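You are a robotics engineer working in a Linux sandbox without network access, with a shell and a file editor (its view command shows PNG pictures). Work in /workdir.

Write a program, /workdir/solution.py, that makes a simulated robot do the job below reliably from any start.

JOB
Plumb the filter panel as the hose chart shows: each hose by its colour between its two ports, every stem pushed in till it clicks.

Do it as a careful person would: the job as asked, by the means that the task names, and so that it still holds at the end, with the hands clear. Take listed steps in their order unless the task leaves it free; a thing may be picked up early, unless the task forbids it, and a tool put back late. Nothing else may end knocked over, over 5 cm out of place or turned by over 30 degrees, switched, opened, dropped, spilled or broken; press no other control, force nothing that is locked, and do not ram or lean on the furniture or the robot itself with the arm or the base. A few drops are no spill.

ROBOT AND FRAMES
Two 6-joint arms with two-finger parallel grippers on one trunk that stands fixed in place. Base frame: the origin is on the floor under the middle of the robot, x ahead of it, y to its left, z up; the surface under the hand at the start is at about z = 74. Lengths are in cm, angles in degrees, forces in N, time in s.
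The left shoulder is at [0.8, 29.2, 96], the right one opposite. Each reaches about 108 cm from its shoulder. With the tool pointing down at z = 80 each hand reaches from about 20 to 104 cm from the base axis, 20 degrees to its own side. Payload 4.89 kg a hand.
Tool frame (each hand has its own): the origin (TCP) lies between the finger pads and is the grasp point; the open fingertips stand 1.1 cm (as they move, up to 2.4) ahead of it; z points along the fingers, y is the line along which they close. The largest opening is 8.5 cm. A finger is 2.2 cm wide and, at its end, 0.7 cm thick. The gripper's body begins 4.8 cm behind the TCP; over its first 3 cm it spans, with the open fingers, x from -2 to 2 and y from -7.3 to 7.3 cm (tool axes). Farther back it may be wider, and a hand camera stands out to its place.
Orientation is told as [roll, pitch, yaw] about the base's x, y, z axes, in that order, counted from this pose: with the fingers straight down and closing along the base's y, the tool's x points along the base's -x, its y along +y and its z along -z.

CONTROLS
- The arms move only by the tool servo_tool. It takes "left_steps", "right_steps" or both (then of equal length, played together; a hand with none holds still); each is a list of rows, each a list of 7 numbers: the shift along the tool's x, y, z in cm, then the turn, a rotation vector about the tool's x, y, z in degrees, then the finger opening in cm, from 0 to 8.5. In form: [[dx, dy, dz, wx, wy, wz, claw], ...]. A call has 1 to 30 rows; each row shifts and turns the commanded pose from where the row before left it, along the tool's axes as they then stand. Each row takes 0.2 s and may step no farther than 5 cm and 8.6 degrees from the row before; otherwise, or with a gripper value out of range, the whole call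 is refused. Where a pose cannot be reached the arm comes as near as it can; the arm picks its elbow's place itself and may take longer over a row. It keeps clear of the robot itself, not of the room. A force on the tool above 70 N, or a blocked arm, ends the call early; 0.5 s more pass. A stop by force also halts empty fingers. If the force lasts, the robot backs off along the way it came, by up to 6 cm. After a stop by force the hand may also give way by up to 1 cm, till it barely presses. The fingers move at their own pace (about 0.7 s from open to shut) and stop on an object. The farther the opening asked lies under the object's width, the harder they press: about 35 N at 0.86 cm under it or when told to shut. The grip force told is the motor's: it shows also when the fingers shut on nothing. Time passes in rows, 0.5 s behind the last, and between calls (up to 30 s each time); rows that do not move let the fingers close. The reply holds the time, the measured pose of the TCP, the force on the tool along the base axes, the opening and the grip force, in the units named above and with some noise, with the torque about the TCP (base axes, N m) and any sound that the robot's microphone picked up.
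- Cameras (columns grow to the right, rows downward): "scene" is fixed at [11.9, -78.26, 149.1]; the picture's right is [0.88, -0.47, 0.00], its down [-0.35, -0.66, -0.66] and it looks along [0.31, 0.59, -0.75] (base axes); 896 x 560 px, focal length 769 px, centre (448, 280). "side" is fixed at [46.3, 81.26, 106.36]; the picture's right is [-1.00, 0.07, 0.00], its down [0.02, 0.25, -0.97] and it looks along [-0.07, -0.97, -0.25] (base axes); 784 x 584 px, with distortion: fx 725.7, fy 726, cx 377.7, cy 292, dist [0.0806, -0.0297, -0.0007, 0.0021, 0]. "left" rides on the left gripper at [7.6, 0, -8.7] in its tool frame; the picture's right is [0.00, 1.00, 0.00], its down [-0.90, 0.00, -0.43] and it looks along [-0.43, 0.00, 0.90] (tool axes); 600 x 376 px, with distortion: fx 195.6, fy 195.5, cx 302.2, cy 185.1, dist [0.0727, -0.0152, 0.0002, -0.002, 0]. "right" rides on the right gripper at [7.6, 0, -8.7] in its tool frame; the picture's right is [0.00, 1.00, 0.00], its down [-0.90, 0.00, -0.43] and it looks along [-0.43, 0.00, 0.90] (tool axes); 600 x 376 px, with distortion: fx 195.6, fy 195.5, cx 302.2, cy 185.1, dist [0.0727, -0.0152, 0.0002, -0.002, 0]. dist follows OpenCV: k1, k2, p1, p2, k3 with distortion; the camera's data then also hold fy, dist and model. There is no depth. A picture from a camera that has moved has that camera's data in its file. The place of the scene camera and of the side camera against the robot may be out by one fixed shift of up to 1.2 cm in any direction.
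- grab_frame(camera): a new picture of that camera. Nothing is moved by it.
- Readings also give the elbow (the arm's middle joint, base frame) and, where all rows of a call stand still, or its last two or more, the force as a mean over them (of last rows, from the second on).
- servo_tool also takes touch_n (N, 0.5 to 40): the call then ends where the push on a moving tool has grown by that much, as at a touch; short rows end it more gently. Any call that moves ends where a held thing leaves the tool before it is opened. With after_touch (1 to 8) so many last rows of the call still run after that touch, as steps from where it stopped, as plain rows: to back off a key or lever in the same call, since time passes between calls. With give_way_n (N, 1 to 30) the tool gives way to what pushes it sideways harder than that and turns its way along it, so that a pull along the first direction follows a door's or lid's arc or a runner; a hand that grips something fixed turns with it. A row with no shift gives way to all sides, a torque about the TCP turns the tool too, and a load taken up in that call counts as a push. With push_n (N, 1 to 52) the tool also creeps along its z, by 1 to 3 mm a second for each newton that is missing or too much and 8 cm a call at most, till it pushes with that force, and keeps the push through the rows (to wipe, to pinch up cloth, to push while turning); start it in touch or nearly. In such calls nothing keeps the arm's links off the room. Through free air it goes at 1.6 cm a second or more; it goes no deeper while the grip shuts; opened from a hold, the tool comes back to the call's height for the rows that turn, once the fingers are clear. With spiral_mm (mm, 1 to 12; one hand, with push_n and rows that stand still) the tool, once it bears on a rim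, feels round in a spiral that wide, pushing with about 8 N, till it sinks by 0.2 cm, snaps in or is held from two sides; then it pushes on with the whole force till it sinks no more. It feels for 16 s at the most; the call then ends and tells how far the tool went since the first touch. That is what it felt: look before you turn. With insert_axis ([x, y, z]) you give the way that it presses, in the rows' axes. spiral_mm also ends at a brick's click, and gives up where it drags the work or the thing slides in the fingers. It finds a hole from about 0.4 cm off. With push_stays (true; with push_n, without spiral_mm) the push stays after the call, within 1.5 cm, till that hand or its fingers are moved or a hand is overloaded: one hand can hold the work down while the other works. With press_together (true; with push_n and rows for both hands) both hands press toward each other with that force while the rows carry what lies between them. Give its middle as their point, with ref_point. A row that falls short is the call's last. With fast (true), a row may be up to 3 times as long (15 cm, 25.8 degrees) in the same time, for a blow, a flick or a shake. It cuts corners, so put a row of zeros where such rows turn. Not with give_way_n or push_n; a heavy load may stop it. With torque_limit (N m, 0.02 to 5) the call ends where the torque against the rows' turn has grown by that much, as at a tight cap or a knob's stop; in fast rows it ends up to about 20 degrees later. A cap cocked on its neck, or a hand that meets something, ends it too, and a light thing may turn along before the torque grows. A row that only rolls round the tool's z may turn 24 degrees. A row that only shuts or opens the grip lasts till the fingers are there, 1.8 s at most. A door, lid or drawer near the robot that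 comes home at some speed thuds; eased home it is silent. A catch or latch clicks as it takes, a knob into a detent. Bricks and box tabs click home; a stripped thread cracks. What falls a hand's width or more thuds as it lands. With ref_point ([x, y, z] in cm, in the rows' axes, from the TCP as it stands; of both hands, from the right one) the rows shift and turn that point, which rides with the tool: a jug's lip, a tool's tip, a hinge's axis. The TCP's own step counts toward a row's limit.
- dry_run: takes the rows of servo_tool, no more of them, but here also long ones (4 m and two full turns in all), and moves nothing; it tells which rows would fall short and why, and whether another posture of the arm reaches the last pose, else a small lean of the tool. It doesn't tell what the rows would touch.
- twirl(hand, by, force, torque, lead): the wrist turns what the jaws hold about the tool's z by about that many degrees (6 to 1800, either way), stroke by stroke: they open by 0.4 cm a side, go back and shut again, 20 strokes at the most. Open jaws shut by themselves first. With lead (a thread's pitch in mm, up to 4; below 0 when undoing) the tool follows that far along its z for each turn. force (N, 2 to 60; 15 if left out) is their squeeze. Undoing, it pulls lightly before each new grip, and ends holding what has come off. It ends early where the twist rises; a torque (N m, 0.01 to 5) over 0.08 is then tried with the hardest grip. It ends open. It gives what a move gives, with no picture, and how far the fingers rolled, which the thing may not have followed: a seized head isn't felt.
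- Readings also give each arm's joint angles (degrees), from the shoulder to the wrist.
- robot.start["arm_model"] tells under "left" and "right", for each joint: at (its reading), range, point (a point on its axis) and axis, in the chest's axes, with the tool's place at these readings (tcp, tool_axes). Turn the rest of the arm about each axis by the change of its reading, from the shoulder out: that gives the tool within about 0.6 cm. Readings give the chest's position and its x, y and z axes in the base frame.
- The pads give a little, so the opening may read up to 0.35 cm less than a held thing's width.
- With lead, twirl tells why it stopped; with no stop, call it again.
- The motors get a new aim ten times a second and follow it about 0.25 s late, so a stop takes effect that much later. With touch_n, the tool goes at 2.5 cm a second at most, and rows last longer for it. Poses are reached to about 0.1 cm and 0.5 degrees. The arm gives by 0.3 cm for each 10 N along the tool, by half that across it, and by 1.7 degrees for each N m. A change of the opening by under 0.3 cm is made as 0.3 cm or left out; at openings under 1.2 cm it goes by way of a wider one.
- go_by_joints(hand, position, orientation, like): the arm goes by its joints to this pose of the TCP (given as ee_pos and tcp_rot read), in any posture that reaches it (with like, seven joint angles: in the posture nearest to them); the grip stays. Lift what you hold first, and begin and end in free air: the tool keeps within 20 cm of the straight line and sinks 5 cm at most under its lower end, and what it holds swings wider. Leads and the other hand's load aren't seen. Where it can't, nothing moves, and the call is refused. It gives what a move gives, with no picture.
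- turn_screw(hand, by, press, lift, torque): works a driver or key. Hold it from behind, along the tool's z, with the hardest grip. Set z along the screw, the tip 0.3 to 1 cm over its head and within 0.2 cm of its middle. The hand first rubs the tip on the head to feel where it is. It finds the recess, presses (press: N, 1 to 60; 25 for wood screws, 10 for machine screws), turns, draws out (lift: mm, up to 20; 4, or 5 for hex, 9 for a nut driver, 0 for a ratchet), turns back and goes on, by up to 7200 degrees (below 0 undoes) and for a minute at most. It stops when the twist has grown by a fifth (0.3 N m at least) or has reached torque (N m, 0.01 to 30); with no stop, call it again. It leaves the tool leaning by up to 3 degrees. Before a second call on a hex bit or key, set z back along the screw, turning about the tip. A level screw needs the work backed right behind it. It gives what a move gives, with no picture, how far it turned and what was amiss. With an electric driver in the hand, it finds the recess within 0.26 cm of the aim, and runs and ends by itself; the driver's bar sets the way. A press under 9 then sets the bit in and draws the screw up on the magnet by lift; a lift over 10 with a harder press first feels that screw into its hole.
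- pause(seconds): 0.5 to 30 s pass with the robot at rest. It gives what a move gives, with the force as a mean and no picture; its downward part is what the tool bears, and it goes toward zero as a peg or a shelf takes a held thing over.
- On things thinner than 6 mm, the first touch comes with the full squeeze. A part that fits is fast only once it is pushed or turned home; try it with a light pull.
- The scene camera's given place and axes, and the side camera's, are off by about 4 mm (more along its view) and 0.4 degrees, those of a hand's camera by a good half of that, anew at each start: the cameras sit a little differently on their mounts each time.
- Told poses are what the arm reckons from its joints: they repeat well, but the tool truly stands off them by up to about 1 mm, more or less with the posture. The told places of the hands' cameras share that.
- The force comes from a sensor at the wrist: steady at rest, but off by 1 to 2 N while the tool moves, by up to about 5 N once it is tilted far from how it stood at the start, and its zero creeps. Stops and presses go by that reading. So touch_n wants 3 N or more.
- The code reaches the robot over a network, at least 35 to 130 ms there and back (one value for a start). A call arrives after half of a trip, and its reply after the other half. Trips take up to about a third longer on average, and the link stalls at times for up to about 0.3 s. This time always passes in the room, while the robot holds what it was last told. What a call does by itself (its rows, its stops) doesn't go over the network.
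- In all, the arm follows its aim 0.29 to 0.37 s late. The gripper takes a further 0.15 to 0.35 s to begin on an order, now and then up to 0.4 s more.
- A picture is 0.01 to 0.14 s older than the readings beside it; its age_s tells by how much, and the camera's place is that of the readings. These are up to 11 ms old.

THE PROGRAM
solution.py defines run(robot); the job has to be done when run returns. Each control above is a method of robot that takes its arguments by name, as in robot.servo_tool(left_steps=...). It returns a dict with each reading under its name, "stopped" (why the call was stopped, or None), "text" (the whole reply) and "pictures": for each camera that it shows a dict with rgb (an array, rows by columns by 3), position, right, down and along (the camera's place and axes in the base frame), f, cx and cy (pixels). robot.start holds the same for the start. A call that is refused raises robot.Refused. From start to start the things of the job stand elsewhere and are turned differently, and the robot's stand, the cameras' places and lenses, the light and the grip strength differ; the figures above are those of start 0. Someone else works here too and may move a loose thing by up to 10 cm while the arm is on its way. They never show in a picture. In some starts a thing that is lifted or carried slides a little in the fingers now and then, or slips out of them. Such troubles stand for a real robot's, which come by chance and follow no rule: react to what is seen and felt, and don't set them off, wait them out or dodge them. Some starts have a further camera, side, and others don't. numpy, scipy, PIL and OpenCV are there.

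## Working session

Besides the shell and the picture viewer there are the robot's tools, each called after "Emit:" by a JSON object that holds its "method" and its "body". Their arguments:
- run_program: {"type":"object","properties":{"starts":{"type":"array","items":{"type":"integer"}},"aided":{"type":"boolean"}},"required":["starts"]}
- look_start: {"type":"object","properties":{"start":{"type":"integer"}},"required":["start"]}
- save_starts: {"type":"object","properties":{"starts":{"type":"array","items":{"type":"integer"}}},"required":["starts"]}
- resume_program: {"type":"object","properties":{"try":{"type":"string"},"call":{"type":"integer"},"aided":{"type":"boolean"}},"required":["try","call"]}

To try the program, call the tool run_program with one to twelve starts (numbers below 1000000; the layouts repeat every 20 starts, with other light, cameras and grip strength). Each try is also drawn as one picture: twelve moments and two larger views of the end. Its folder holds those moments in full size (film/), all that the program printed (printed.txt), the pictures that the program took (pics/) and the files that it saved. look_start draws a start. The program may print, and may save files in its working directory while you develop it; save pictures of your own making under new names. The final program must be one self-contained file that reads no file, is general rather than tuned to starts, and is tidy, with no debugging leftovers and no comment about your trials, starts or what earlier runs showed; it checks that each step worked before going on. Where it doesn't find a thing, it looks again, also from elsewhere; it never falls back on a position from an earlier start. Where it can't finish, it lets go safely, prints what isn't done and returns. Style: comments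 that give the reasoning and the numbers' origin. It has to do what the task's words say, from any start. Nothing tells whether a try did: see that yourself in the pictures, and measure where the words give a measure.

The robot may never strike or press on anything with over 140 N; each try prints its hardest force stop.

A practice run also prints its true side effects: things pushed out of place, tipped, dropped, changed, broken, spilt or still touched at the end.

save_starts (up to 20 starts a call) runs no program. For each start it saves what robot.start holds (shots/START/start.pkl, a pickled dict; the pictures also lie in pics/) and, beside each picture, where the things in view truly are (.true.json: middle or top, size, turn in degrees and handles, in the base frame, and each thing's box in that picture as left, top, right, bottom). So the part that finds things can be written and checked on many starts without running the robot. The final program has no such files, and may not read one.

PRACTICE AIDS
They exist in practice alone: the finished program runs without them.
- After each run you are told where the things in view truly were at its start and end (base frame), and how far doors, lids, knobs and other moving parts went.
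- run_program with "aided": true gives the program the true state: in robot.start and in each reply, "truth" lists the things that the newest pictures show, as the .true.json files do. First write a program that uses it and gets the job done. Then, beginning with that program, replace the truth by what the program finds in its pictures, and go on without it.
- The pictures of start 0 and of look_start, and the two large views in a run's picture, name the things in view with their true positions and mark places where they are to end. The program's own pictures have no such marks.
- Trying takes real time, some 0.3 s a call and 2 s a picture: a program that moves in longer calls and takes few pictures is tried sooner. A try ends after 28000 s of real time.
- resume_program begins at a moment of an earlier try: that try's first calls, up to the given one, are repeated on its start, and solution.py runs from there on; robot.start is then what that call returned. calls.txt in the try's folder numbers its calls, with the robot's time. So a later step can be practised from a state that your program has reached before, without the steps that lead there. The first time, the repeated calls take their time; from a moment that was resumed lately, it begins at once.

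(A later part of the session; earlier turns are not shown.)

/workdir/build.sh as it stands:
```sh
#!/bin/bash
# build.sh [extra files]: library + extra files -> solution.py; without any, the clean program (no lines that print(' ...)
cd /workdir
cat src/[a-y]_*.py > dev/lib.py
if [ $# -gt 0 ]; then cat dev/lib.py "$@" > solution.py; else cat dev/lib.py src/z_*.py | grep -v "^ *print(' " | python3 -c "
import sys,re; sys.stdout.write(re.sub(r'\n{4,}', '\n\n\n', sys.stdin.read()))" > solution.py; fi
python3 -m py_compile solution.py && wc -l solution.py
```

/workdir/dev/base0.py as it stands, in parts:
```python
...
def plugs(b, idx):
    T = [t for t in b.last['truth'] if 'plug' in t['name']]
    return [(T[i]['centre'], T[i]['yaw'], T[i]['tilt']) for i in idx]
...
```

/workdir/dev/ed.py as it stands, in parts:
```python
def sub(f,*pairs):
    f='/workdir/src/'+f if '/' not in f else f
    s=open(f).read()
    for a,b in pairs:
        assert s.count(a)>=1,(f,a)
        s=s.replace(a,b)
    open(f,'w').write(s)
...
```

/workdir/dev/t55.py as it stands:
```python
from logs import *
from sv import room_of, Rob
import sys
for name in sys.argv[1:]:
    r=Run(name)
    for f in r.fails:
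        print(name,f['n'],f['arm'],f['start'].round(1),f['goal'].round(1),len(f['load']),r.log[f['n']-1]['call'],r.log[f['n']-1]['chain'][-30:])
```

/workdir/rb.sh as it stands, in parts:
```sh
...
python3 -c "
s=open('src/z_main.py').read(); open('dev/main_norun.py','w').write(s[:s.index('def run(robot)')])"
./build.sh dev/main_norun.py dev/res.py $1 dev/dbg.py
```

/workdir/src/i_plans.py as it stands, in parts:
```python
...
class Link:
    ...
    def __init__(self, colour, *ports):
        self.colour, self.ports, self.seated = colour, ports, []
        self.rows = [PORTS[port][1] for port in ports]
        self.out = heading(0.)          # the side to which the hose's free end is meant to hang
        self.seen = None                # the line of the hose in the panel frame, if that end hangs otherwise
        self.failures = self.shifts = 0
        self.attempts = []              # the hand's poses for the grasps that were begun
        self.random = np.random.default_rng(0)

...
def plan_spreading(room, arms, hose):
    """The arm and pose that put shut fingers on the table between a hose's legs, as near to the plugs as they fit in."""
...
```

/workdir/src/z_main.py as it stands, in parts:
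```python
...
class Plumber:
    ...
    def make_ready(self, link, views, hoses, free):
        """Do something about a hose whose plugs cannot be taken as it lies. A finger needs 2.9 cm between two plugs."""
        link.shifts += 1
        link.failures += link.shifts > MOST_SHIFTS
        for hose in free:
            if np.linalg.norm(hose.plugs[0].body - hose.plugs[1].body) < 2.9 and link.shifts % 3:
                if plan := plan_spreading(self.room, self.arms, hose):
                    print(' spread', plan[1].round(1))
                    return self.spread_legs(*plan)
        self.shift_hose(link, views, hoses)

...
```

View /workdir/v/a.png

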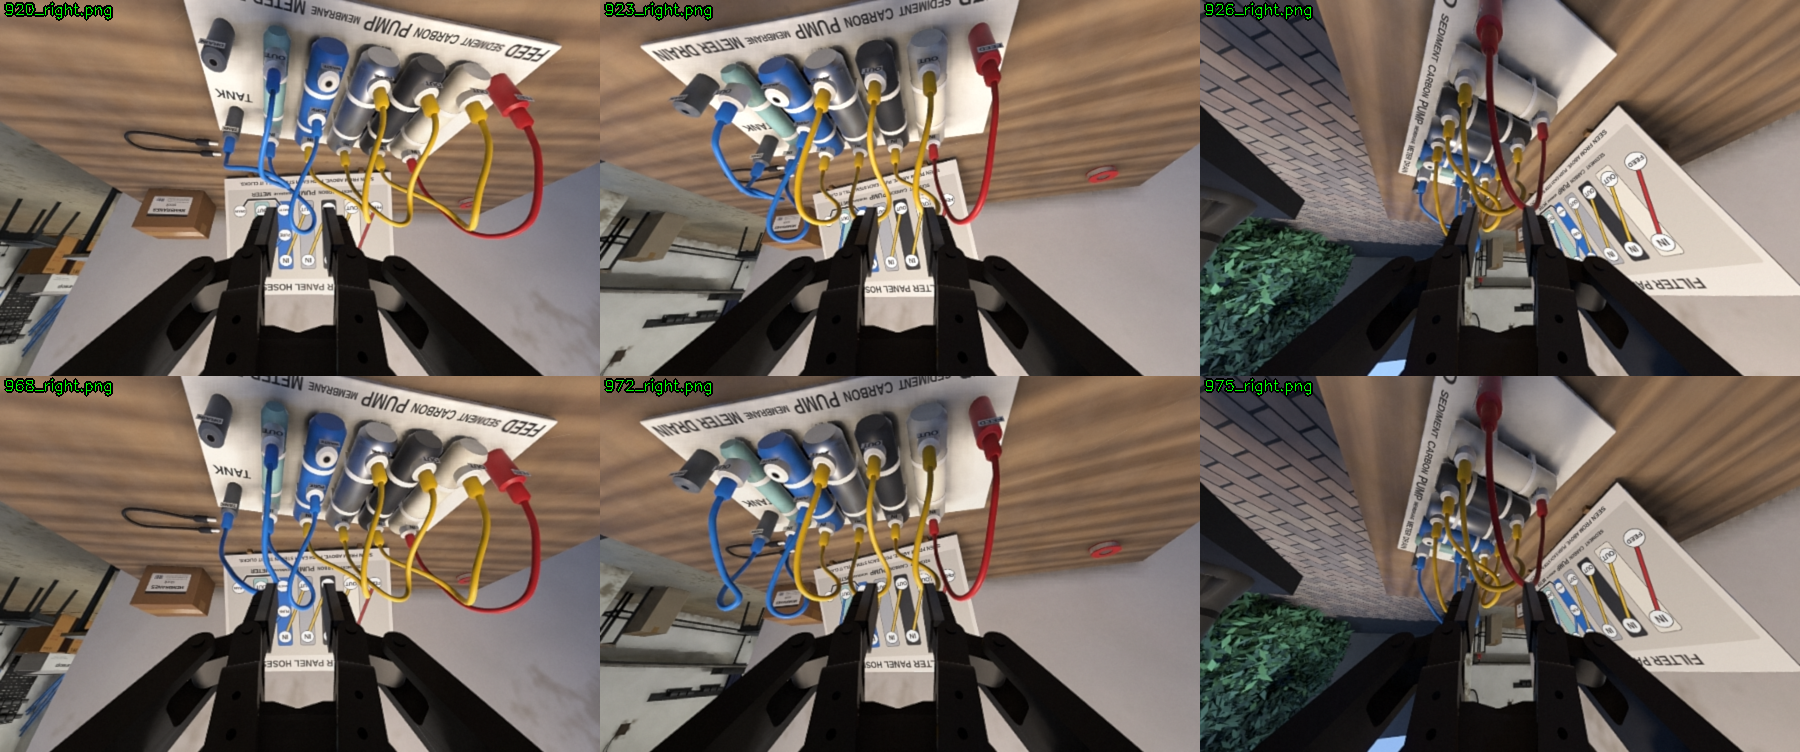

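```bash
cd /workdir && python3 - <<'EOF'
import sys; sys.path.insert(0,'dev')
from ed import sub
sub('src/z_main.py',
('''A finger needs 2.9 cm between two plugs."""''','''A finger needs 2.9 cm between two plugs.
        Spreading them comes first, twice over, because a lift by the tube can leave a kink in it."""'''),
('''            if np.linalg.norm(hose.plugs[0].body - hose.plugs[1].body) < 2.9 and link.shifts % 3:
                if plan := plan_spreading(self.room, self.arms, hose):
''','''            if np.linalg.norm(hose.plugs[0].body - hose.plugs[1].body) < 2.9:
                link.spreads += 1
                if link.spreads % 3 and (plan := plan_spreading(self.room, self.arms, hose)):
'''))
sub('src/i_plans.py',('self.failures = self.shifts = 0','self.failures = self.shifts = self.spreads = 0'))
EOF
./build.sh && awk 'length>125{print FNR}' solution.py; cp solution.py v/sol_057.py; ./build.sh src/z_main.py dev/dbg.py
cat > dev/sum.sh <<'EOF'
#!/bin/bash
# sum.sh RUNNUMBER : one line for each start, and the troubles
for f in /workdir/runs/$1_*/lines.txt; do echo "== $(basename $(dirname $f)) snaps $(grep -c snap $f) taps $(grep -c ' tap ' $f) shifts $(grep -c ' shift ' $f) spreads $(grep -c ' spread ' $f) strayed $(grep -c ' strayed' $f) rehang $(grep -c ' rehang' $f)"; grep -v "^\[[0-9]*\]  " $f | cut -c1-140; done
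EOF
chmod +x dev/sum.sh
```

```text
1830 solution.py
1912 solution.py
```

Emit:
{"method": "run_program", "body": {"starts": [124,144,164,121,141,110,130,135,116,119,102,105], "aided": true}}

```text
start 124: the program ran to its end; ended at 1082 s after 661 calls; force stops 0; side effects: none; picture: runs/057_start124/film.png
truly, at the start (base frame, cm): red hose middle [40.9, 27.9, 74.4]; red hose plug middle [45.4, 19.9, 74.7], turned 47.0 degrees; red hose plug middle [48.0, 22.2, 74.7], turned -146.0 degrees; yellow hose middle [65.9, 20.1, 75.1]; yellow hose plug middle [60.8, 12.0, 76.2], turned -178.0 degrees; yellow hose plug middle [56.2, 18.7, 74.7], turned 105.0 degrees; yellow hose middle [68.6, 32.4, 74.4]; yellow hose plug middle [62.6, 25.7, 74.7], turned 147.0 degrees; yellow hose plug middle [65.0, 24.2, 74.7], turned -38.0 degrees; yellow hose middle [81.9, 28.5, 74.5]; yellow hose plug middle [80.6, 18.6, 74.8], turned -107.0 degrees; yellow hose plug middle [73.0, 24.0, 74.8], turned -138.0 degrees; blue hose middle [52.0, -42.5, 74.4]; blue hose plug middle [45.3, -36.4, 74.7], turned 34.0 degrees; blue hose plug middle [48.7, -33.8, 74.7], turned 35.0 degrees; blue hose middle [58.6, -42.4, 74.6]
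truly, at the end (base frame, cm): red hose middle [59.7, 9.9, 90.3]; red hose plug middle [64.9, 6.5, 81.7], turned 53.0 degrees; red hose plug middle [54.8, 14.1, 81.7], turned 66.0 degrees; yellow hose middle [59.2, -1.2, 89.4]; yellow hose plug middle [53.0, 2.3, 81.7], turned 43.0 degrees; yellow hose plug middle [63.1, -5.3, 81.7], turned 161.0 degrees; yellow hose middle [57.4, -6.6, 89.7]; yellow hose plug middle [62.2, -11.3, 81.7], turned -147.0 degrees; yellow hose plug middle [52.1, -3.7, 81.7], turned 118.0 degrees; yellow hose middle [59.0, 5.4, 89.7]; yellow hose plug middle [53.9, 8.2, 81.7], turned -71.0 degrees; yellow hose plug middle [64.0, 0.6, 81.7], turned 30.0 degrees; blue hose middle [59.5, -13.1, 89.8]; blue hose plug middle [56.7, -10.5, 81.7], turned -54.0 degrees; blue hose plug middle [61.3, -17.2, 81.7], turned 51.0 degrees; blue hose middle [55.2, -19.5, 90.3]
real 1498

start 144: the program ran to its end; ended at 993 s after 621 calls; force stops 0; side effects: none; picture: runs/057_start144/film.png
truly, at the start (base frame, cm): red hose middle [40.9, 27.9, 74.4]; red hose plug middle [45.4, 19.9, 74.7], turned 47.0 degrees; red hose plug middle [48.0, 22.2, 74.7], turned -146.0 degrees; yellow hose middle [65.9, 20.1, 75.1]; yellow hose plug middle [60.8, 12.0, 76.2], turned -178.0 degrees; yellow hose plug middle [56.2, 18.7, 74.7], turned 105.0 degrees; yellow hose middle [68.6, 32.4, 74.4]; yellow hose plug middle [62.6, 25.7, 74.7], turned 147.0 degrees; yellow hose plug middle [65.0, 24.2, 74.7], turned -38.0 degrees; yellow hose middle [81.9, 28.5, 74.5]; yellow hose plug middle [80.6, 18.6, 74.8], turned -107.0 degrees; yellow hose plug middle [73.0, 24.0, 74.8], turned -138.0 degrees; blue hose middle [52.0, -42.5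, 74.4]; blue hose plug middle [45.3, -36.4, 74.7], turned 34.0 degrees; blue hose plug middle [48.7, -33.8, 74.7], turned 35.0 degrees; blue hose middle [58.6, -42.4, 74.6]
truly, at the end (base frame, cm): red hose middle [59.6, 10.0, 90.3]; red hose plug middle [64.9, 6.5, 81.7], turned 54.0 degrees; red hose plug middle [54.8, 14.1, 81.7], turned 66.0 degrees; yellow hose middle [57.2, -6.4, 89.6]; yellow hose plug middle [52.1, -3.7, 81.7], turned -67.0 degrees; yellow hose plug middle [62.2, -11.3, 81.7], turned 46.0 degrees; yellow hose middle [59.1, -1.0, 89.4]; yellow hose plug middle [63.1, -5.3, 81.7], turned -16.0 degrees; yellow hose plug middle [53.0, 2.3, 81.7], turned -137.0 degrees; yellow hose middle [59.0, 5.4, 89.7]; yellow hose plug middle [53.9, 8.2, 81.7], turned -68.0 degrees; yellow hose plug middle [64.0, 0.6, 81.7], turned 29.0 degrees; blue hose middle [55.6, -19.0, 90.3]; blue hose plug middle [60.4, -23.1, 81.7], turned 66.0 degrees; blue hose plug middle [50.3, -15.5, 81.7], turned 62.0 degrees; blue hose middle [59.1, -13.5, 90.5]
real 1448

start 164: the program ran to its end; ended at 972 s after 599 calls; force stops 0; side effects: none; picture: runs/057_start164/film.png
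truly, at the start (base frame, cm): red hose middle [40.9, 27.9, 74.4]; red hose plug middle [45.4, 19.9, 74.7], turned 47.0 degrees; red hose plug middle [48.0, 22.2, 74.7], turned -146.0 degrees; yellow hose middle [65.9, 20.1, 75.1]; yellow hose plug middle [60.8, 12.0, 76.2], turned -178.0 degrees; yellow hose plug middle [56.2, 18.7, 74.7], turned 105.0 degrees; yellow hose middle [68.6, 32.4, 74.4]; yellow hose plug middle [62.6, 25.7, 74.7], turned 147.0 degrees; yellow hose plug middle [65.0, 24.2, 74.7], turned -38.0 degrees; yellow hose middle [81.9, 28.5, 74.5]; yellow hose plug middle [80.6, 18.6, 74.8], turned -107.0 degrees; yellow hose plug middle [73.0, 24.0, 74.8], turned -138.0 degrees; blue hose middle [52.0, -42.5, 74.4]; blue hose plug middle [45.3, -36.4, 74.7], turned 34.0 degrees; blue hose plug middle [48.7, -33.8, 74.7], turned 35.0 degrees; blue hose middle [58.6, -42.4, 74.6]
truly, at the end (base frame, cm): red hose middle [59.6, 10.0, 90.3]; red hose plug middle [64.9, 6.5, 81.7], turned 54.0 degrees; red hose plug middle [54.8, 14.1, 81.7], turned 66.0 degrees; yellow hose middle [59.1, -1.3, 89.5]; yellow hose plug middle [53.0, 2.3, 81.7], turned 50.0 degrees; yellow hose plug middle [63.1, -5.3, 81.7], turned 159.0 degrees; yellow hose middle [57.4, -6.5, 89.7]; yellow hose plug middle [62.2, -11.3, 81.7], turned -145.0 degrees; yellow hose plug middle [52.1, -3.7, 81.7], turned 106.0 degrees; yellow hose middle [58.9, 5.3, 89.7]; yellow hose plug middle [53.9, 8.2, 81.7], turned -56.0 degrees; yellow hose plug middle [64.0, 0.6, 81.7], turned 37.0 degrees; blue hose middle [55.6, -19.0, 90.3]; blue hose plug middle [60.4, -23.1, 81.7], turned 66.0 degrees; blue hose plug middle [50.3, -15.5, 81.7], turned 67.0 degrees; blue hose middle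 [59.1, -13.5, 90.5]
real 1437

start 121: the program ran to its end; ended at 1044 s after 646 calls; force stops 0; side effects: none; picture: runs/057_start121/film.png
truly, at the start (base frame, cm): red hose middle [29.6, 20.4, 74.4]; red hose plug middle [32.9, 11.8, 74.7], turned -146.0 degrees; red hose plug middle [36.2, 14.0, 74.7], turned -148.0 degrees; yellow hose middle [45.7, 34.2, 74.4]; yellow hose plug middle [42.4, 25.7, 74.7], turned 10.0 degrees; yellow hose plug middle [46.3, 25.1, 74.7], turned 163.0 degrees; yellow hose middle [56.3, 35.6, 75.1]; yellow hose plug middle [47.7, 32.7, 75.3], turned -74.0 degrees; yellow hose plug middle [49.2, 29.9, 74.7], turned -64.0 degrees; yellow hose middle [59.5, 36.6, 74.7]; yellow hose plug middle [66.7, 32.0, 75.0], turned 35.0 degrees; yellow hose plug middle [65.3, 30.2, 74.7], turned 35.0 degrees; blue hose middle [41.4, -40.3, 74.4]; blue hose plug middle [38.2, -31.7, 74.7], turned 16.0 degrees; blue hose plug middle [42.1, -31.1, 74.7], turned 75.0 degrees; blue hose middle [48.2, -42.0, 74.4]
truly, at the end (base frame, cm): red hose middle [55.4, 9.9, 90.3]; red hose plug middle [60.7, 6.5, 81.7], turned 74.0 degrees; red hose plug middle [50.5, 14.0, 81.7], turned 69.0 degrees; yellow hose middle [54.9, 5.2, 89.7]; yellow hose plug middle [59.8, 0.5, 81.7], turned -148.0 degrees; yellow hose plug middle [49.6, 8.0, 81.7], turned 112.0 degrees; yellow hose middle [54.9, -1.2, 89.4]; yellow hose plug middle [59.0, -5.4, 81.7], turned -26.0 degrees; yellow hose plug middle [48.8, 2.1, 81.7], turned -136.0 degrees; yellow hose middle [53.0, -6.7, 89.7]; yellow hose plug middle [47.9, -3.9, 81.7], turned -56.0 degrees; yellow hose plug middle [58.1, -11.3, 81.7], turned 33.0 degrees; blue hose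 middle [55.4, -13.2, 89.9]; blue hose plug middle [52.6, -10.6, 81.7], turned -66.0 degrees; blue hose plug middle [57.3, -17.3, 81.7], turned 48.0 degrees; blue hose middle [51.6, -19.2, 90.3]
real 1540

start 141: the program ran to its end; ended at 1051 s after 656 calls; force stops 0; side effects: none; picture: runs/057_start141/film.png
truly, at the start (base frame, cm): red hose middle [29.6, 20.4, 74.4]; red hose plug middle [32.9, 11.8, 74.7], turned -146.0 degrees; red hose plug middle [36.2, 14.0, 74.7], turned -148.0 degrees; yellow hose middle [45.7, 34.2, 74.4]; yellow hose plug middle [42.4, 25.7, 74.7], turned 10.0 degrees; yellow hose plug middle [46.3, 25.1, 74.7], turned 163.0 degrees; yellow hose middle [56.3, 35.6, 75.1]; yellow hose plug middle [47.7, 32.7, 75.3], turned -74.0 degrees; yellow hose plug middle [49.2, 29.9, 74.7], turned -64.0 degrees; yellow hose middle [59.5, 36.6, 74.7]; yellow hose plug middle [66.7, 32.0, 75.0], turned 35.0 degrees; yellow hose plug middle [65.3, 30.2, 74.7], turned 35.0 degrees; blue hose middle [41.4, -40.3, 74.4]; blue hose plug middle [38.2, -31.7, 74.7], turned 16.0 degrees; blue hose plug middle [42.1, -31.1, 74.7], turned 75.0 degrees; blue hose middle [48.2, -42.0, 74.4]
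truly, at the end (base frame, cm): red hose middle [55.4, 9.9, 90.3]; red hose plug middle [60.7, 6.5, 81.7], turned 60.0 degrees; red hose plug middle [50.5, 14.0, 81.7], turned 69.0 degrees; yellow hose middle [55.0, 5.0, 89.8]; yellow hose plug middle [59.8, 0.5, 81.7], turned -160.0 degrees; yellow hose plug middle [49.6, 8.0, 81.7], turned 111.0 degrees; yellow hose middle [54.9, -1.1, 89.4]; yellow hose plug middle [59.0, -5.4, 81.7], turned -27.0 degrees; yellow hose plug middle [48.8, 2.1, 81.7], turned -139.0 degrees; yellow hose middle [53.2, -6.7, 89.7]; yellow hose plug middle [58.1, -11.3, 81.7], turned -145.0 degrees; yellow hose plug middle [47.9, -3.9, 81.7], turned 109.0 degrees; blue hose middle [55.4, -13.2, 89.9]; blue hose plug middle [52.6, -10.6, 81.7], turned -66.0 degrees; blue hose plug middle [57.3, -17.3, 81.7], turned 48.0 degrees; blue hose middle [51.6, -19.2, 90.3]
real 1543

start 110: the program ran to its end; ended at 1134 s after 715 calls; force stops 0; side effects: none; picture: runs/057_start110/film.png
truly, at the start (base frame, cm): red hose middle [49.6, 29.4, 74.7]; red hose plug middle [45.7, 21.1, 74.7], turned -39.0 degrees; red hose plug middle [42.0, 24.1, 74.8], turned -64.0 degrees; yellow hose middle [54.9, 26.6, 74.4]; yellow hose plug middle [55.4, 17.8, 74.7], turned -169.0 degrees; yellow hose plug middle [57.3, 18.0, 74.7], turned 8.0 degrees; yellow hose middle [61.3, 27.6, 74.4]; yellow hose plug middle [61.6, 18.4, 74.7], turned 21.0 degrees; yellow hose plug middle [65.3, 19.6, 74.7], turned 18.0 degrees; yellow hose middle [73.8, 27.1, 74.4]; yellow hose plug middle [69.7, 19.0, 74.7], turned -9.0 degrees; yellow hose plug middle [73.5, 18.0, 74.7], turned 160.0 degrees; blue hose middle [49.7, -46.4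, 74.4]; blue hose plug middle [47.8, -37.4, 74.7], turned 9.0 degrees; blue hose plug middle [51.8, -37.5, 74.7], turned 168.0 degrees; blue hose middle [56.5, -49.4, 74.5]
truly, at the end (base frame, cm): red hose middle [57.1, 5.2, 90.3]; red hose plug middle [50.9, 6.7, 81.7], turned -102.0 degrees; red hose plug middle [63.0, 3.2, 81.7], turned -106.0 degrees; yellow hose middle [60.6, -11.7, 89.7]; yellow hose plug middle [66.8, -14.4, 81.7], turned -125.0 degrees; yellow hose plug middle [54.7, -10.9, 81.7], turned 129.0 degrees; yellow hose middle [60.1, -6.1, 89.2]; yellow hose plug middle [65.6, -8.6, 81.7], turned -39.0 degrees; yellow hose plug middle [53.4, -5.1, 81.7], turned -120.0 degrees; yellow hose middle [58.1, -0.1, 89.7]; yellow hose plug middle [64.3, -2.7, 81.7], turned -128.0 degrees; yellow hose plug middle [52.2, 0.8, 81.7], turned 133.0 degrees; blue hose middle [64.6, -17.6, 90.4]; blue hose plug middle [68.1, -20.3, 81.7], turned 130.0 degrees; blue hose plug middle [61.4, -15.6, 81.7], turned 118.0 degrees; blue hose middle [63.4, -24.6, 90.3]
real 1569

start 130: the program ran to its end; ended at 1023 s after 667 calls; force stops 0; side effects: none; picture: runs/057_start130/film.png
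truly, at the start (base frame, cm): red hose middle [49.6, 29.4, 74.7]; red hose plug middle [45.7, 21.0, 74.7], turned -39.0 degrees; red hose plug middle [42.0, 24.1, 74.8], turned -64.0 degrees; yellow hose middle [54.9, 26.6, 74.4]; yellow hose plug middle [55.4, 17.7, 74.7], turned -169.0 degrees; yellow hose plug middle [57.3, 18.0, 74.7], turned 8.0 degrees; yellow hose middle [61.3, 27.6, 74.4]; yellow hose plug middle [61.6, 18.4, 74.7], turned 21.0 degrees; yellow hose plug middle [65.3, 19.5, 74.7], turned 18.0 degrees; yellow hose middle [73.9, 27.1, 74.4]; yellow hose plug middle [69.7, 19.0, 74.7], turned -9.0 degrees; yellow hose plug middle [73.6, 18.0, 74.7], turned 160.0 degrees; blue hose middle [49.6, -46.4, 74.4]; blue hose plug middle [47.8, -37.5, 74.7], turned 9.0 degrees; blue hose plug middle [51.8, -37.5, 74.7], turned 168.0 degrees; blue hose middle [56.5, -49.5, 74.5]
truly, at the end (base frame, cm): red hose middle [56.9, 4.6, 90.3]; red hose plug middle [63.0, 3.2, 81.7], turned 89.0 degrees; red hose plug middle [50.9, 6.6, 81.7], turned 81.0 degrees; yellow hose middle [60.6, -11.8, 89.8]; yellow hose plug middle [66.8, -14.4, 81.7], turned -128.0 degrees; yellow hose plug middle [54.7, -11.0, 81.7], turned 127.0 degrees; yellow hose middle [60.1, -6.1, 89.2]; yellow hose plug middle [65.6, -8.6, 81.7], turned -36.0 degrees; yellow hose plug middle [53.4, -5.1, 81.7], turned -121.0 degrees; yellow hose middle [58.1, -0.1, 89.8]; yellow hose plug middle [64.3, -2.7, 81.7], turned -128.0 degrees; yellow hose plug middle [52.2, 0.8, 81.7], turned 127.0 degrees; blue hose middle [64.7, -17.6, 90.4]; blue hose plug middle [68.1, -20.3, 81.7], turned 129.0 degrees; blue hose plug middle [61.4, -15.6, 81.7], turned 118.0 degrees; blue hose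 middle [63.3, -23.8, 90.0]
real 1418

start 135: the program ran to its end; ended at 890 s after 539 calls; force stops 0; side effects: none; picture: runs/057_start135/film.png
truly, at the start (base frame, cm): red hose middle [49.1, 26.9, 74.4]; red hose plug middle [48.7, 17.8, 74.7], turned 16.0 degrees; red hose plug middle [52.6, 18.5, 74.7], turned -175.0 degrees; yellow hose middle [60.1, 37.5, 74.4]; yellow hose plug middle [58.9, 28.5, 74.7], turned 11.0 degrees; yellow hose plug middle [62.9, 28.8, 74.7], turned 179.0 degrees; yellow hose middle [68.5, 37.4, 74.4]; yellow hose plug middle [66.8, 28.5, 74.7], turned 8.0 degrees; yellow hose plug middle [70.8, 28.6, 74.7], turned 176.0 degrees; yellow hose middle [84.4, 38.6, 74.4]; yellow hose plug middle [79.5, 30.9, 74.7], turned -14.0 degrees; yellow hose plug middle [83.3, 29.6, 74.7], turned 155.0 degrees; blue hose middle [50.4, -26.4, 74.4]; blue hose plug middle [51.6, -17.6, 74.7], turned -19.0 degrees; blue hose plug middle [53.6, -18.1, 74.7], turned 167.0 degrees; blue hose middle [55.4, -34.7, 74.4]
truly, at the end (base frame, cm): red hose middle [68.7, 16.0, 90.2]; red hose plug middle [62.9, 18.5, 81.7], turned -60.0 degrees; red hose plug middle [74.5, 13.4, 81.7], turned -79.0 degrees; yellow hose middle [70.0, -1.1, 89.8]; yellow hose plug middle [75.8, -4.6, 81.7], turned -136.0 degrees; yellow hose plug middle [64.2, 0.5, 81.7], turned 113.0 degrees; yellow hose middle [70.3, 4.6, 89.3]; yellow hose plug middle [75.3, 1.4, 81.7], turned -38.0 degrees; yellow hose plug middle [63.8, 6.5, 81.7], turned -127.0 degrees; yellow hose middle [69.9, 10.6, 89.3]; yellow hose plug middle [74.9, 7.4, 81.7], turned -25.0 degrees; yellow hose plug middle [63.4, 12.5, 81.7], turned -126.0 degrees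; blue hose middle [71.1, -13.6, 90.3]; blue hose plug middle [76.7, -16.6, 81.7], turned 77.0 degrees; blue hose plug middle [65.1, -11.4, 81.7], turned 70.0 degrees; blue hose middle [73.6, -7.1, 89.8]
real 1300

start 116: the program ran to its end; ended at 991 s after 604 calls; force stops 0; side effects: none; picture: runs/057_start116/film.png
truly, at the start (base frame, cm): red hose middle [42.4, 37.5, 74.4]; red hose plug middle [38.0, 29.5, 74.7], turned -10.0 degrees; red hose plug middle [41.9, 28.3, 74.7], turned 159.0 degrees; yellow hose middle [49.4, 40.6, 74.4]; yellow hose plug middle [46.4, 32.0, 74.7], turned -1.0 degrees; yellow hose plug middle [50.4, 31.5, 74.7], turned 168.0 degrees; yellow hose middle [59.2, 38.8, 74.4]; yellow hose plug middle [56.2, 30.2, 74.7], turned -1.0 degrees; yellow hose plug middle [60.1, 29.7, 74.7], turned 168.0 degrees; yellow hose middle [75.0, 37.5, 74.4]; yellow hose plug middle [69.9, 29.9, 74.7], turned -15.0 degrees; yellow hose plug middle [73.7, 28.5, 74.7], turned 153.0 degrees; blue hose middle [44.9, -41.6, 74.4]; blue hose plug middle [44.6, -32.5, 74.7], turned 8.0 degrees; blue hose plug middle [48.6, -33.3, 74.7], turned 140.0 degrees; blue hose middle [56.5, -39.2, 74.6]
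truly, at the end (base frame, cm): red hose middle [57.0, 14.7, 90.3]; red hose plug middle [51.8, 18.3, 81.7], turned -116.0 degrees; red hose plug middle [61.8, 10.6, 81.7], turned -127.0 degrees; yellow hose middle [54.0, -2.3, 89.7]; yellow hose plug middle [58.8, -7.1, 81.7], turned -148.0 degrees; yellow hose plug middle [48.8, 0.6, 81.7], turned 110.0 degrees; yellow hose middle [55.9, 3.1, 89.4]; yellow hose plug middle [59.8, -1.2, 81.7], turned -25.0 degrees; yellow hose plug middle [49.8, 6.5, 81.7], turned -140.0 degrees; yellow hose middle [56.1, 9.4, 89.7]; yellow hose plug middle [60.8, 4.7, 81.7], turned -150.0 degrees; yellow hose plug middle [50.8, 12.4, 81.7], turned 112.0 degrees; blue hose middle [56.1, -8.9, 89.9]; blue hose plug middle [53.3, -6.3, 81.7], turned -65.0 degrees; blue hose plug middle [57.8, -13.0, 81.7], turned 47.0 degrees; blue hose middle [52.1, -14.8, 90.3]
real 1407

start 119: the program ran to its end; ended at 876 s after 517 calls; force stops 0; side effects: none; picture: runs/057_start119/film.png
truly, at the start (base frame, cm): red hose middle [43.4, 32.2, 74.4]; red hose plug middle [40.8, 23.4, 74.7], turned 3.0 degrees; red hose plug middle [44.8, 23.2, 74.7], turned 172.0 degrees; yellow hose middle [55.8, 44.3, 74.4]; yellow hose plug middle [51.7, 36.2, 74.7], turned -8.0 degrees; yellow hose plug middle [55.6, 35.2, 74.7], turned 161.0 degrees; yellow hose middle [63.7, 45.2, 74.4]; yellow hose plug middle [59.9, 36.9, 74.7], turned -6.0 degrees; yellow hose plug middle [63.8, 36.1, 74.7], turned 162.0 degrees; yellow hose middle [75.3, 41.7, 74.4]; yellow hose plug middle [76.8, 32.7, 74.7], turned 28.0 degrees; yellow hose plug middle [80.5, 34.3, 74.7], turned -163.0 degrees; blue hose middle [48.5, -34.9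, 74.4]; blue hose plug middle [47.3, -25.8, 74.7], turned 15.0 degrees; blue hose plug middle [51.2, -26.2, 74.7], turned 146.0 degrees; blue hose middle [59.3, -33.7, 74.4]
truly, at the end (base frame, cm): red hose middle [63.1, 20.4, 90.2]; red hose plug middle [57.3, 22.6, 81.7], turned -58.0 degrees; red hose plug middle [69.0, 17.9, 81.7], turned -77.0 degrees; yellow hose middle [65.1, 3.2, 89.7]; yellow hose plug middle [71.0, 0.0, 81.7], turned -132.0 degrees; yellow hose plug middle [59.3, 4.7, 81.7], turned 128.0 degrees; yellow hose middle [65.2, 9.0, 89.3]; yellow hose plug middle [70.3, 5.9, 81.7], turned -28.0 degrees; yellow hose plug middle [58.6, 10.7, 81.7], turned -125.0 degrees; yellow hose middle [64.7, 15.0, 89.4]; yellow hose plug middle [69.7, 11.9, 81.7], turned 1.0 degrees; yellow hose plug middle [58.0, 16.6, 81.7], turned -122.0 degrees; blue hose middle [68.5, -3.0, 90.4]; blue hose plug middle [71.7, -6.0, 81.7], turned 125.0 degrees; blue hose plug middle [65.5, -0.7, 81.7], turned 109.0 degrees; blue hose middle [66.6, -9.2, 90.3]
real 1261

start 102: the program ran to its end; ended at 849 s after 519 calls; force stops 0; side effects: none; picture: runs/057_start102/film.png
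truly, at the start (base frame, cm): red hose middle [37.4, 26.3, 74.4]; red hose plug middle [38.7, 17.3, 74.7], turned 28.0 degrees; red hose plug middle [42.5, 18.7, 74.7], turned -164.0 degrees; yellow hose middle [48.1, 25.8, 74.4]; yellow hose plug middle [46.3, 16.8, 74.7], turned 7.0 degrees; yellow hose plug middle [50.3, 16.9, 74.7], turned 176.0 degrees; yellow hose middle [55.5, 28.9, 74.4]; yellow hose plug middle [55.8, 19.8, 74.7], turned 20.0 degrees; yellow hose plug middle [59.7, 20.8, 74.7], turned -171.0 degrees; yellow hose middle [72.4, 25.9, 74.4]; yellow hose plug middle [67.1, 18.4, 74.7], turned -16.0 degrees; yellow hose plug middle [70.8, 16.9, 74.7], turned 152.0 degrees; blue hose middle [35.9, -39.0, 74.4]; blue hose plug middle [36.2, -29.9, 74.7], turned 5.0 degrees; blue hose plug middle [40.1, -30.9, 74.7], turned 139.0 degrees; blue hose middle [53.4, -48.7, 74.4]
truly, at the end (base frame, cm): red hose middle [56.3, 5.5, 90.3]; red hose plug middle [62.1, 3.3, 81.7], turned 82.0 degrees; red hose plug middle [50.6, 8.4, 81.7], turned 80.0 degrees; yellow hose middle [57.7, -11.2, 89.7]; yellow hose plug middle [63.4, -14.7, 81.7], turned -134.0 degrees; yellow hose plug middle [51.9, -9.6, 81.7], turned 125.0 degrees; yellow hose middle [58.0, -5.4, 89.3]; yellow hose plug middle [63.0, -8.7, 81.7], turned -30.0 degrees; yellow hose plug middle [51.5, -3.6, 81.7], turned -129.0 degrees; yellow hose middle [56.8, 0.8, 89.8]; yellow hose plug middle [62.6, -2.7, 81.7], turned -135.0 degrees; yellow hose plug middle [51.0, 2.4, 81.7], turned 114.0 degrees; blue hose middle [58.5, -23.5, 90.0]; blue hose plug middle [52.7, -21.5, 81.7], turned -83.0 degrees; blue hose plug middle [64.3, -26.7, 81.7], turned 5.0 degrees; blue hose middle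 [61.1, -17.1, 90.0]
real 1255

start 105: the program ran to its end; ended at 988 s after 580 calls; force stops 0; side effects: none; picture: runs/057_start105/film.png
truly, at the start (base frame, cm): red hose middle [35.5, 29.5, 74.4]; red hose plug middle [38.1, 20.7, 74.7], turned -154.0 degrees; red hose plug middle [41.6, 22.6, 74.7], turned -154.0 degrees; yellow hose middle [49.2, 29.3, 74.4]; yellow hose plug middle [46.1, 20.8, 74.7], turned -1.0 degrees; yellow hose plug middle [50.1, 20.3, 74.7], turned 167.0 degrees; yellow hose middle [70.7, 18.7, 75.0]; yellow hose plug middle [69.0, 10.0, 74.7], turned 0.0 degrees; yellow hose plug middle [73.0, 9.9, 74.7], turned -177.0 degrees; yellow hose middle [70.0, 27.7, 74.4]; yellow hose plug middle [68.9, 18.6, 74.7], turned 9.0 degrees; yellow hose plug middle [72.9, 19.0, 74.7], turned 2.0 degrees; blue hose middle [41.4, -45.3, 74.4]; blue hose plug middle [41.2, -36.2, 74.7], turned 8.0 degrees; blue hose plug middle [45.1, -37.0, 74.7], turned 140.0 degrees; blue hose middle [51.4, -46.3, 74.4]
truly, at the end (base frame, cm): red hose middle [51.0, 4.5, 90.3]; red hose plug middle [56.9, 2.3, 81.7], turned 80.0 degrees; red hose plug middle [45.3, 7.3, 81.7], turned 80.0 degrees; yellow hose middle [51.6, -0.2, 89.7]; yellow hose plug middle [57.4, -3.7, 81.7], turned -134.0 degrees; yellow hose plug middle [45.8, 1.4, 81.7], turned 127.0 degrees; yellow hose middle [52.1, -12.4, 90.0]; yellow hose plug middle [46.8, -10.6, 81.7], turned -59.0 degrees; yellow hose plug middle [58.4, -15.6, 81.7], turned 40.0 degrees; yellow hose middle [52.9, -6.4, 89.3]; yellow hose plug middle [57.9, -9.7, 81.7], turned -22.0 degrees; yellow hose plug middle [46.3, -4.6, 81.7], turned -125.0 degrees; blue hose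 middle [53.8, -24.6, 90.3]; blue hose plug middle [59.4, -27.6, 81.7], turned 77.0 degrees; blue hose plug middle [47.8, -22.6, 81.7], turned 68.0 degrees; blue hose middle [56.1, -18.0, 89.9]
real 1451
```

```bash
cd /workdir && dev/sum.sh 057
```

```text
== 057_start102 snaps 14 taps 23 shifts 0 spreads 0 strayed 0 rehang 0
== 057_start105 snaps 14 taps 16 shifts 2 spreads 0 strayed 0 rehang 0
== 057_start110 snaps 14 taps 19 shifts 1 spreads 3 strayed 0 rehang 0
[296] yellow hose PUMP OUT - MEMBRANE IN: the left arm has no way back
[359] blue hose PURE - METER IN: the hose is no longer where it was
[401] blue hose PURE - METER IN: the fingers met something on their way
== 057_start116 snaps 14 taps 18 shifts 2 spreads 1 strayed 0 rehang 0
== 057_start119 snaps 14 taps 18 shifts 0 spreads 0 strayed 0 rehang 0
== 057_start121 snaps 14 taps 17 shifts 4 spreads 0 strayed 0 rehang 0
== 057_start124 snaps 14 taps 20 shifts 2 spreads 1 strayed 0 rehang 0
[192] yellow hose CARBON OUT - PUMP IN: there is no way to CARBON OUT
== 057_start130 snaps 14 taps 18 shifts 3 spreads 1 strayed 0 rehang 0
[298] yellow hose PUMP OUT - MEMBRANE IN: the left arm has no way back
[430] blue hose METER OUT - TANK: the fingers are 0.5 cm apart instead of 1.4
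== 057_start135 snaps 14 taps 18 shifts 0 spreads 1 strayed 0 rehang 0
== 057_start141 snaps 14 taps 25 shifts 4 spreads 0 strayed 0 rehang 0
== 057_start144 snaps 14 taps 16 shifts 2 spreads 1 strayed 0 rehang 0
== 057_start164 snaps 14 taps 21 shifts 0 spreads 1 strayed 0 rehang 0
[193] yellow hose CARBON OUT - PUMP IN: there is no way to CARBON OUT
```

```bash
cd /workdir && ls runs | tail -3 && cd dev && python3 t55.py 057_start110 057_start130 057_start124 057_start164 057_start144 057_start121 057_start141 057_start105 057_start102 057_start116 057_start119 057_start135 | cut -c1-200
```

```text
057_start141
057_start144
057_start164
057_start110 296 left [ 63.5 -19.7  88.1  -0.4 -32.8  57.1] [ 42.  58. 112.   0.   0.   0.] 0 servo_tool irst_end/seat/push_home/let_go
057_start130 298 left [ 63.6 -19.6  88.   -0.5 -33.2  57.8] [ 42.  58. 112.   0.   0.   0.] 0 servo_tool irst_end/seat/push_home/let_go
057_start124 192 left [62.6 13.8 86.4  0.  68.  43.9] [ 51.7   1.3  91.8   0.  -33.   36.7] 26 grab_frame first_end/check_hold/look
057_start164 193 left [62.6 13.8 86.4 -0.6 67.2 43.4] [ 51.7   1.2  91.8   0.  -33.   36.2] 26 grab_frame first_end/check_hold/look
```

```bash
cd /workdir && grep -v "review\|   panel\|lean\| tap \| rim \| feel \|cands\|   found" runs/057_start110/lines.txt | awk -F'[][]' '$2>=270 && $2<=470' | cut -c1-150; echo; grep -v "review\|   panel\|lean\| tap \| rim \| feel \|cands\|   found" runs/057_start130/lines.txt | awk -F'[][]' '$2>=395 && $2<=490' | cut -c1-150
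```

```text
[274]  survey 1 [('yellow', 2, 0.0)]
[274]  first 1 39 left [52.1 17.3 74.7] 3.0 MEMBRANE IN 57 -1.0 33.0
[278]    pick [52.08 17.2  74.71] [-0.02 -1.    0.  ]
[294]    push [ 0.07 -0.02 -1.63] snap
[296]  ## yellow hose PUMP OUT - MEMBRANE IN True 490
[296] yellow hose PUMP OUT - MEMBRANE IN: the left arm has no way back
[298]  ## yellow hose PUMP OUT - MEMBRANE IN False 492
[310]  ## yellow hose PUMP OUT - MEMBRANE IN True 505
[319]  hanging right 2 0.68 [ 69.77 -15.54  79.85]
[319]  second 11 (array([  1., -46., 142.]), np.float64(30.000000000000025))
[322]  final [ 69.76 -15.53  79.88] [-0.14  0.11 -0.98]
[329]    seen -0.13
[335]    push [ 0.11  0.09 -1.6 ] snap
[337]  ## blue hose PURE - METER IN True 552
[355]  survey -1 [('blue', 2, 0.0), ('blue', 2, 0.0)]
[355]  first 2 26 right [ 60.5 -41.3  75.3] 3.0 METER IN 72 -1.0 33.0
[359] blue hose PURE - METER IN: the hose is no longer where it was
[361]  ## blue hose PURE - METER IN False 579
[376]  ## blue hose PURE - METER IN True 595
[394]  survey -1 [('blue', 2, 0.0), ('blue', 2, 0.0)]
[394]  first 2 33 right [ 56.6 -40.4  74.7] 3.0 METER IN 132 1.0 33.0
[398]    pick [ 56.56 -40.33  74.71] [0.21 0.98 0.  ]
[401] blue hose PURE - METER IN: the fingers met something on their way
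[403]  ## blue hose PURE - METER IN False 628
[418]  ## blue hose PURE - METER IN True 644
[436]  survey -1 [('blue', 2, 0.0), ('blue', 2, 1.0), ('black', 2, 1.0)]
[436]  first 3 36 right [ 47.8 -37.5  74.7] 3.0 METER IN 132 1.0 33.0
[440]    pick [ 47.78 -37.49  74.71] [-0.01  1.    0.  ]
[456]    push [-0.03 -0.02 -1.55] snap
[458]  ## blue hose PURE - METER IN True 702
[465]  hanging right 2 0.66 [ 65.58 -22.52  79.78]
[465]  second 4 (array([ -9., -46.,  63.]), np.float64(45.0))
[468]  final [ 65.71 -22.52  79.59] [ 0.17  0.1  -0.98]

[397]    seen -0.08
[403]    push [ 0.05  0.05 -1.61] snap
[405]  ## blue hose METER OUT - TANK True 652
[423]  survey -1 [('blue', 2, 0.7), ('black', 1, 1.0)]
[423]  shift right blue [ 60.5 -41.4  75.5] 0.7 55 3.0 4
[427]    pick [ 60.46 -41.33  75.52] [0.24 0.97 0.07]
[430] blue hose METER OUT - TANK: the fingers are 0.5 cm apart instead of 1.4
[434]    lay [  9.  -33.9  -4.4] [  0.  35. -79.]
[437]  ## blue hose METER OUT - TANK False 684
[452]  ## blue hose METER OUT - TANK True 699
[470]  survey -1 [('blue', 2, 1.0), ('black', 2, 1.0)]
[470]  shift right blue [ 74.9 -39.   75.3] 0.7 75 3.0 3
[474]    pick [ 74.85 -38.9   75.32] [-0.3   0.94  0.13]
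[481]    lay [  8.5 -44.4  -4.3] [   0.   15. -155.]
[485]  ## blue hose METER OUT - TANK True 739
```

```bash
cd /workdir && ./build.sh && cmp solution.py v/sol_057.py && echo same; wc -l solution.py; ls; cat dev/ends.py
```

```text
1830 solution.py
same
1830 solution.py
__pycache__
build.sh
dev
pics
rb.sh
runs
shots
solution.py
src
start0
v
"""ends.py RUN...: the last review's pictures of a clean run: rise of all 14 plugs, and a close view of the blue/black end"""
from logs import *
import sys
COL={'FEED':'red','SEDIMENT IN':'red','PURE':'blue','METER IN':'blue','METER OUT':'blue','TANK':'blue','WASTE':'black','DRAIN':'black'}
def load(f): return dict(json.load(open(f[:-4]+'.json')),rgb=np.ascontiguousarray(cv2.imread(f)[...,::-1]))
ims=[]; names=sys.argv[1:]
for name in names:
    d=f'/workdir/runs/{name}'
    F=[f for f in sorted(glob.glob(d+'/pics/*.png'),key=lambda f:int(os.path.basename(f).split('_')[0])) if '/000_' not in f]
    h=F[-1].split('_')[-1]; R=[f for f in F if f.endswith('right.png')]
    P,_=search_panel(View(load(R[0]),np.zeros(6)),81.2)
    cal=R[1:4] if h=='right.png' else [f for f in F if f.endswith(h)][:3]
    P,mount,n,err=fit_panel([load(f) for f in cal],P,np.zeros(6),PORTS,True)
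    V=[View(load(f),mount) for f in F[-12:] if f.endswith(h)]
    top=max(i for i,v in enumerate(V) if v.axes[2][2]<-0.8 and v.centre[2]>110)
    V=V[top+1:]; rises=[plug_rise(V,COL.get(k,'yellow'),P.port(k)) for k in PORTS]
    print(name,h[0],n,len(V),' '.join('  -- ' if r is None else f'{r:+.2f}' for r in rises))
    c=P.to_base([0,-13,2]); v=min(V,key=lambda v:np.linalg.norm(v.centre-P.to_base([-12,-30,15])))
    x,y=v.pixel(c).astype(int); x=np.clip(x,110,490); y=np.clip(y,85,290)
    ims.append(cv2.resize(v.rgb[y-85:y+85,x-110:x+110,::-1][::-1,::-1],None,fx=2.,fy=2.,interpolation=cv2.INTER_CUBIC))
mont(ims,'../v/a.png',4,440,names)
```

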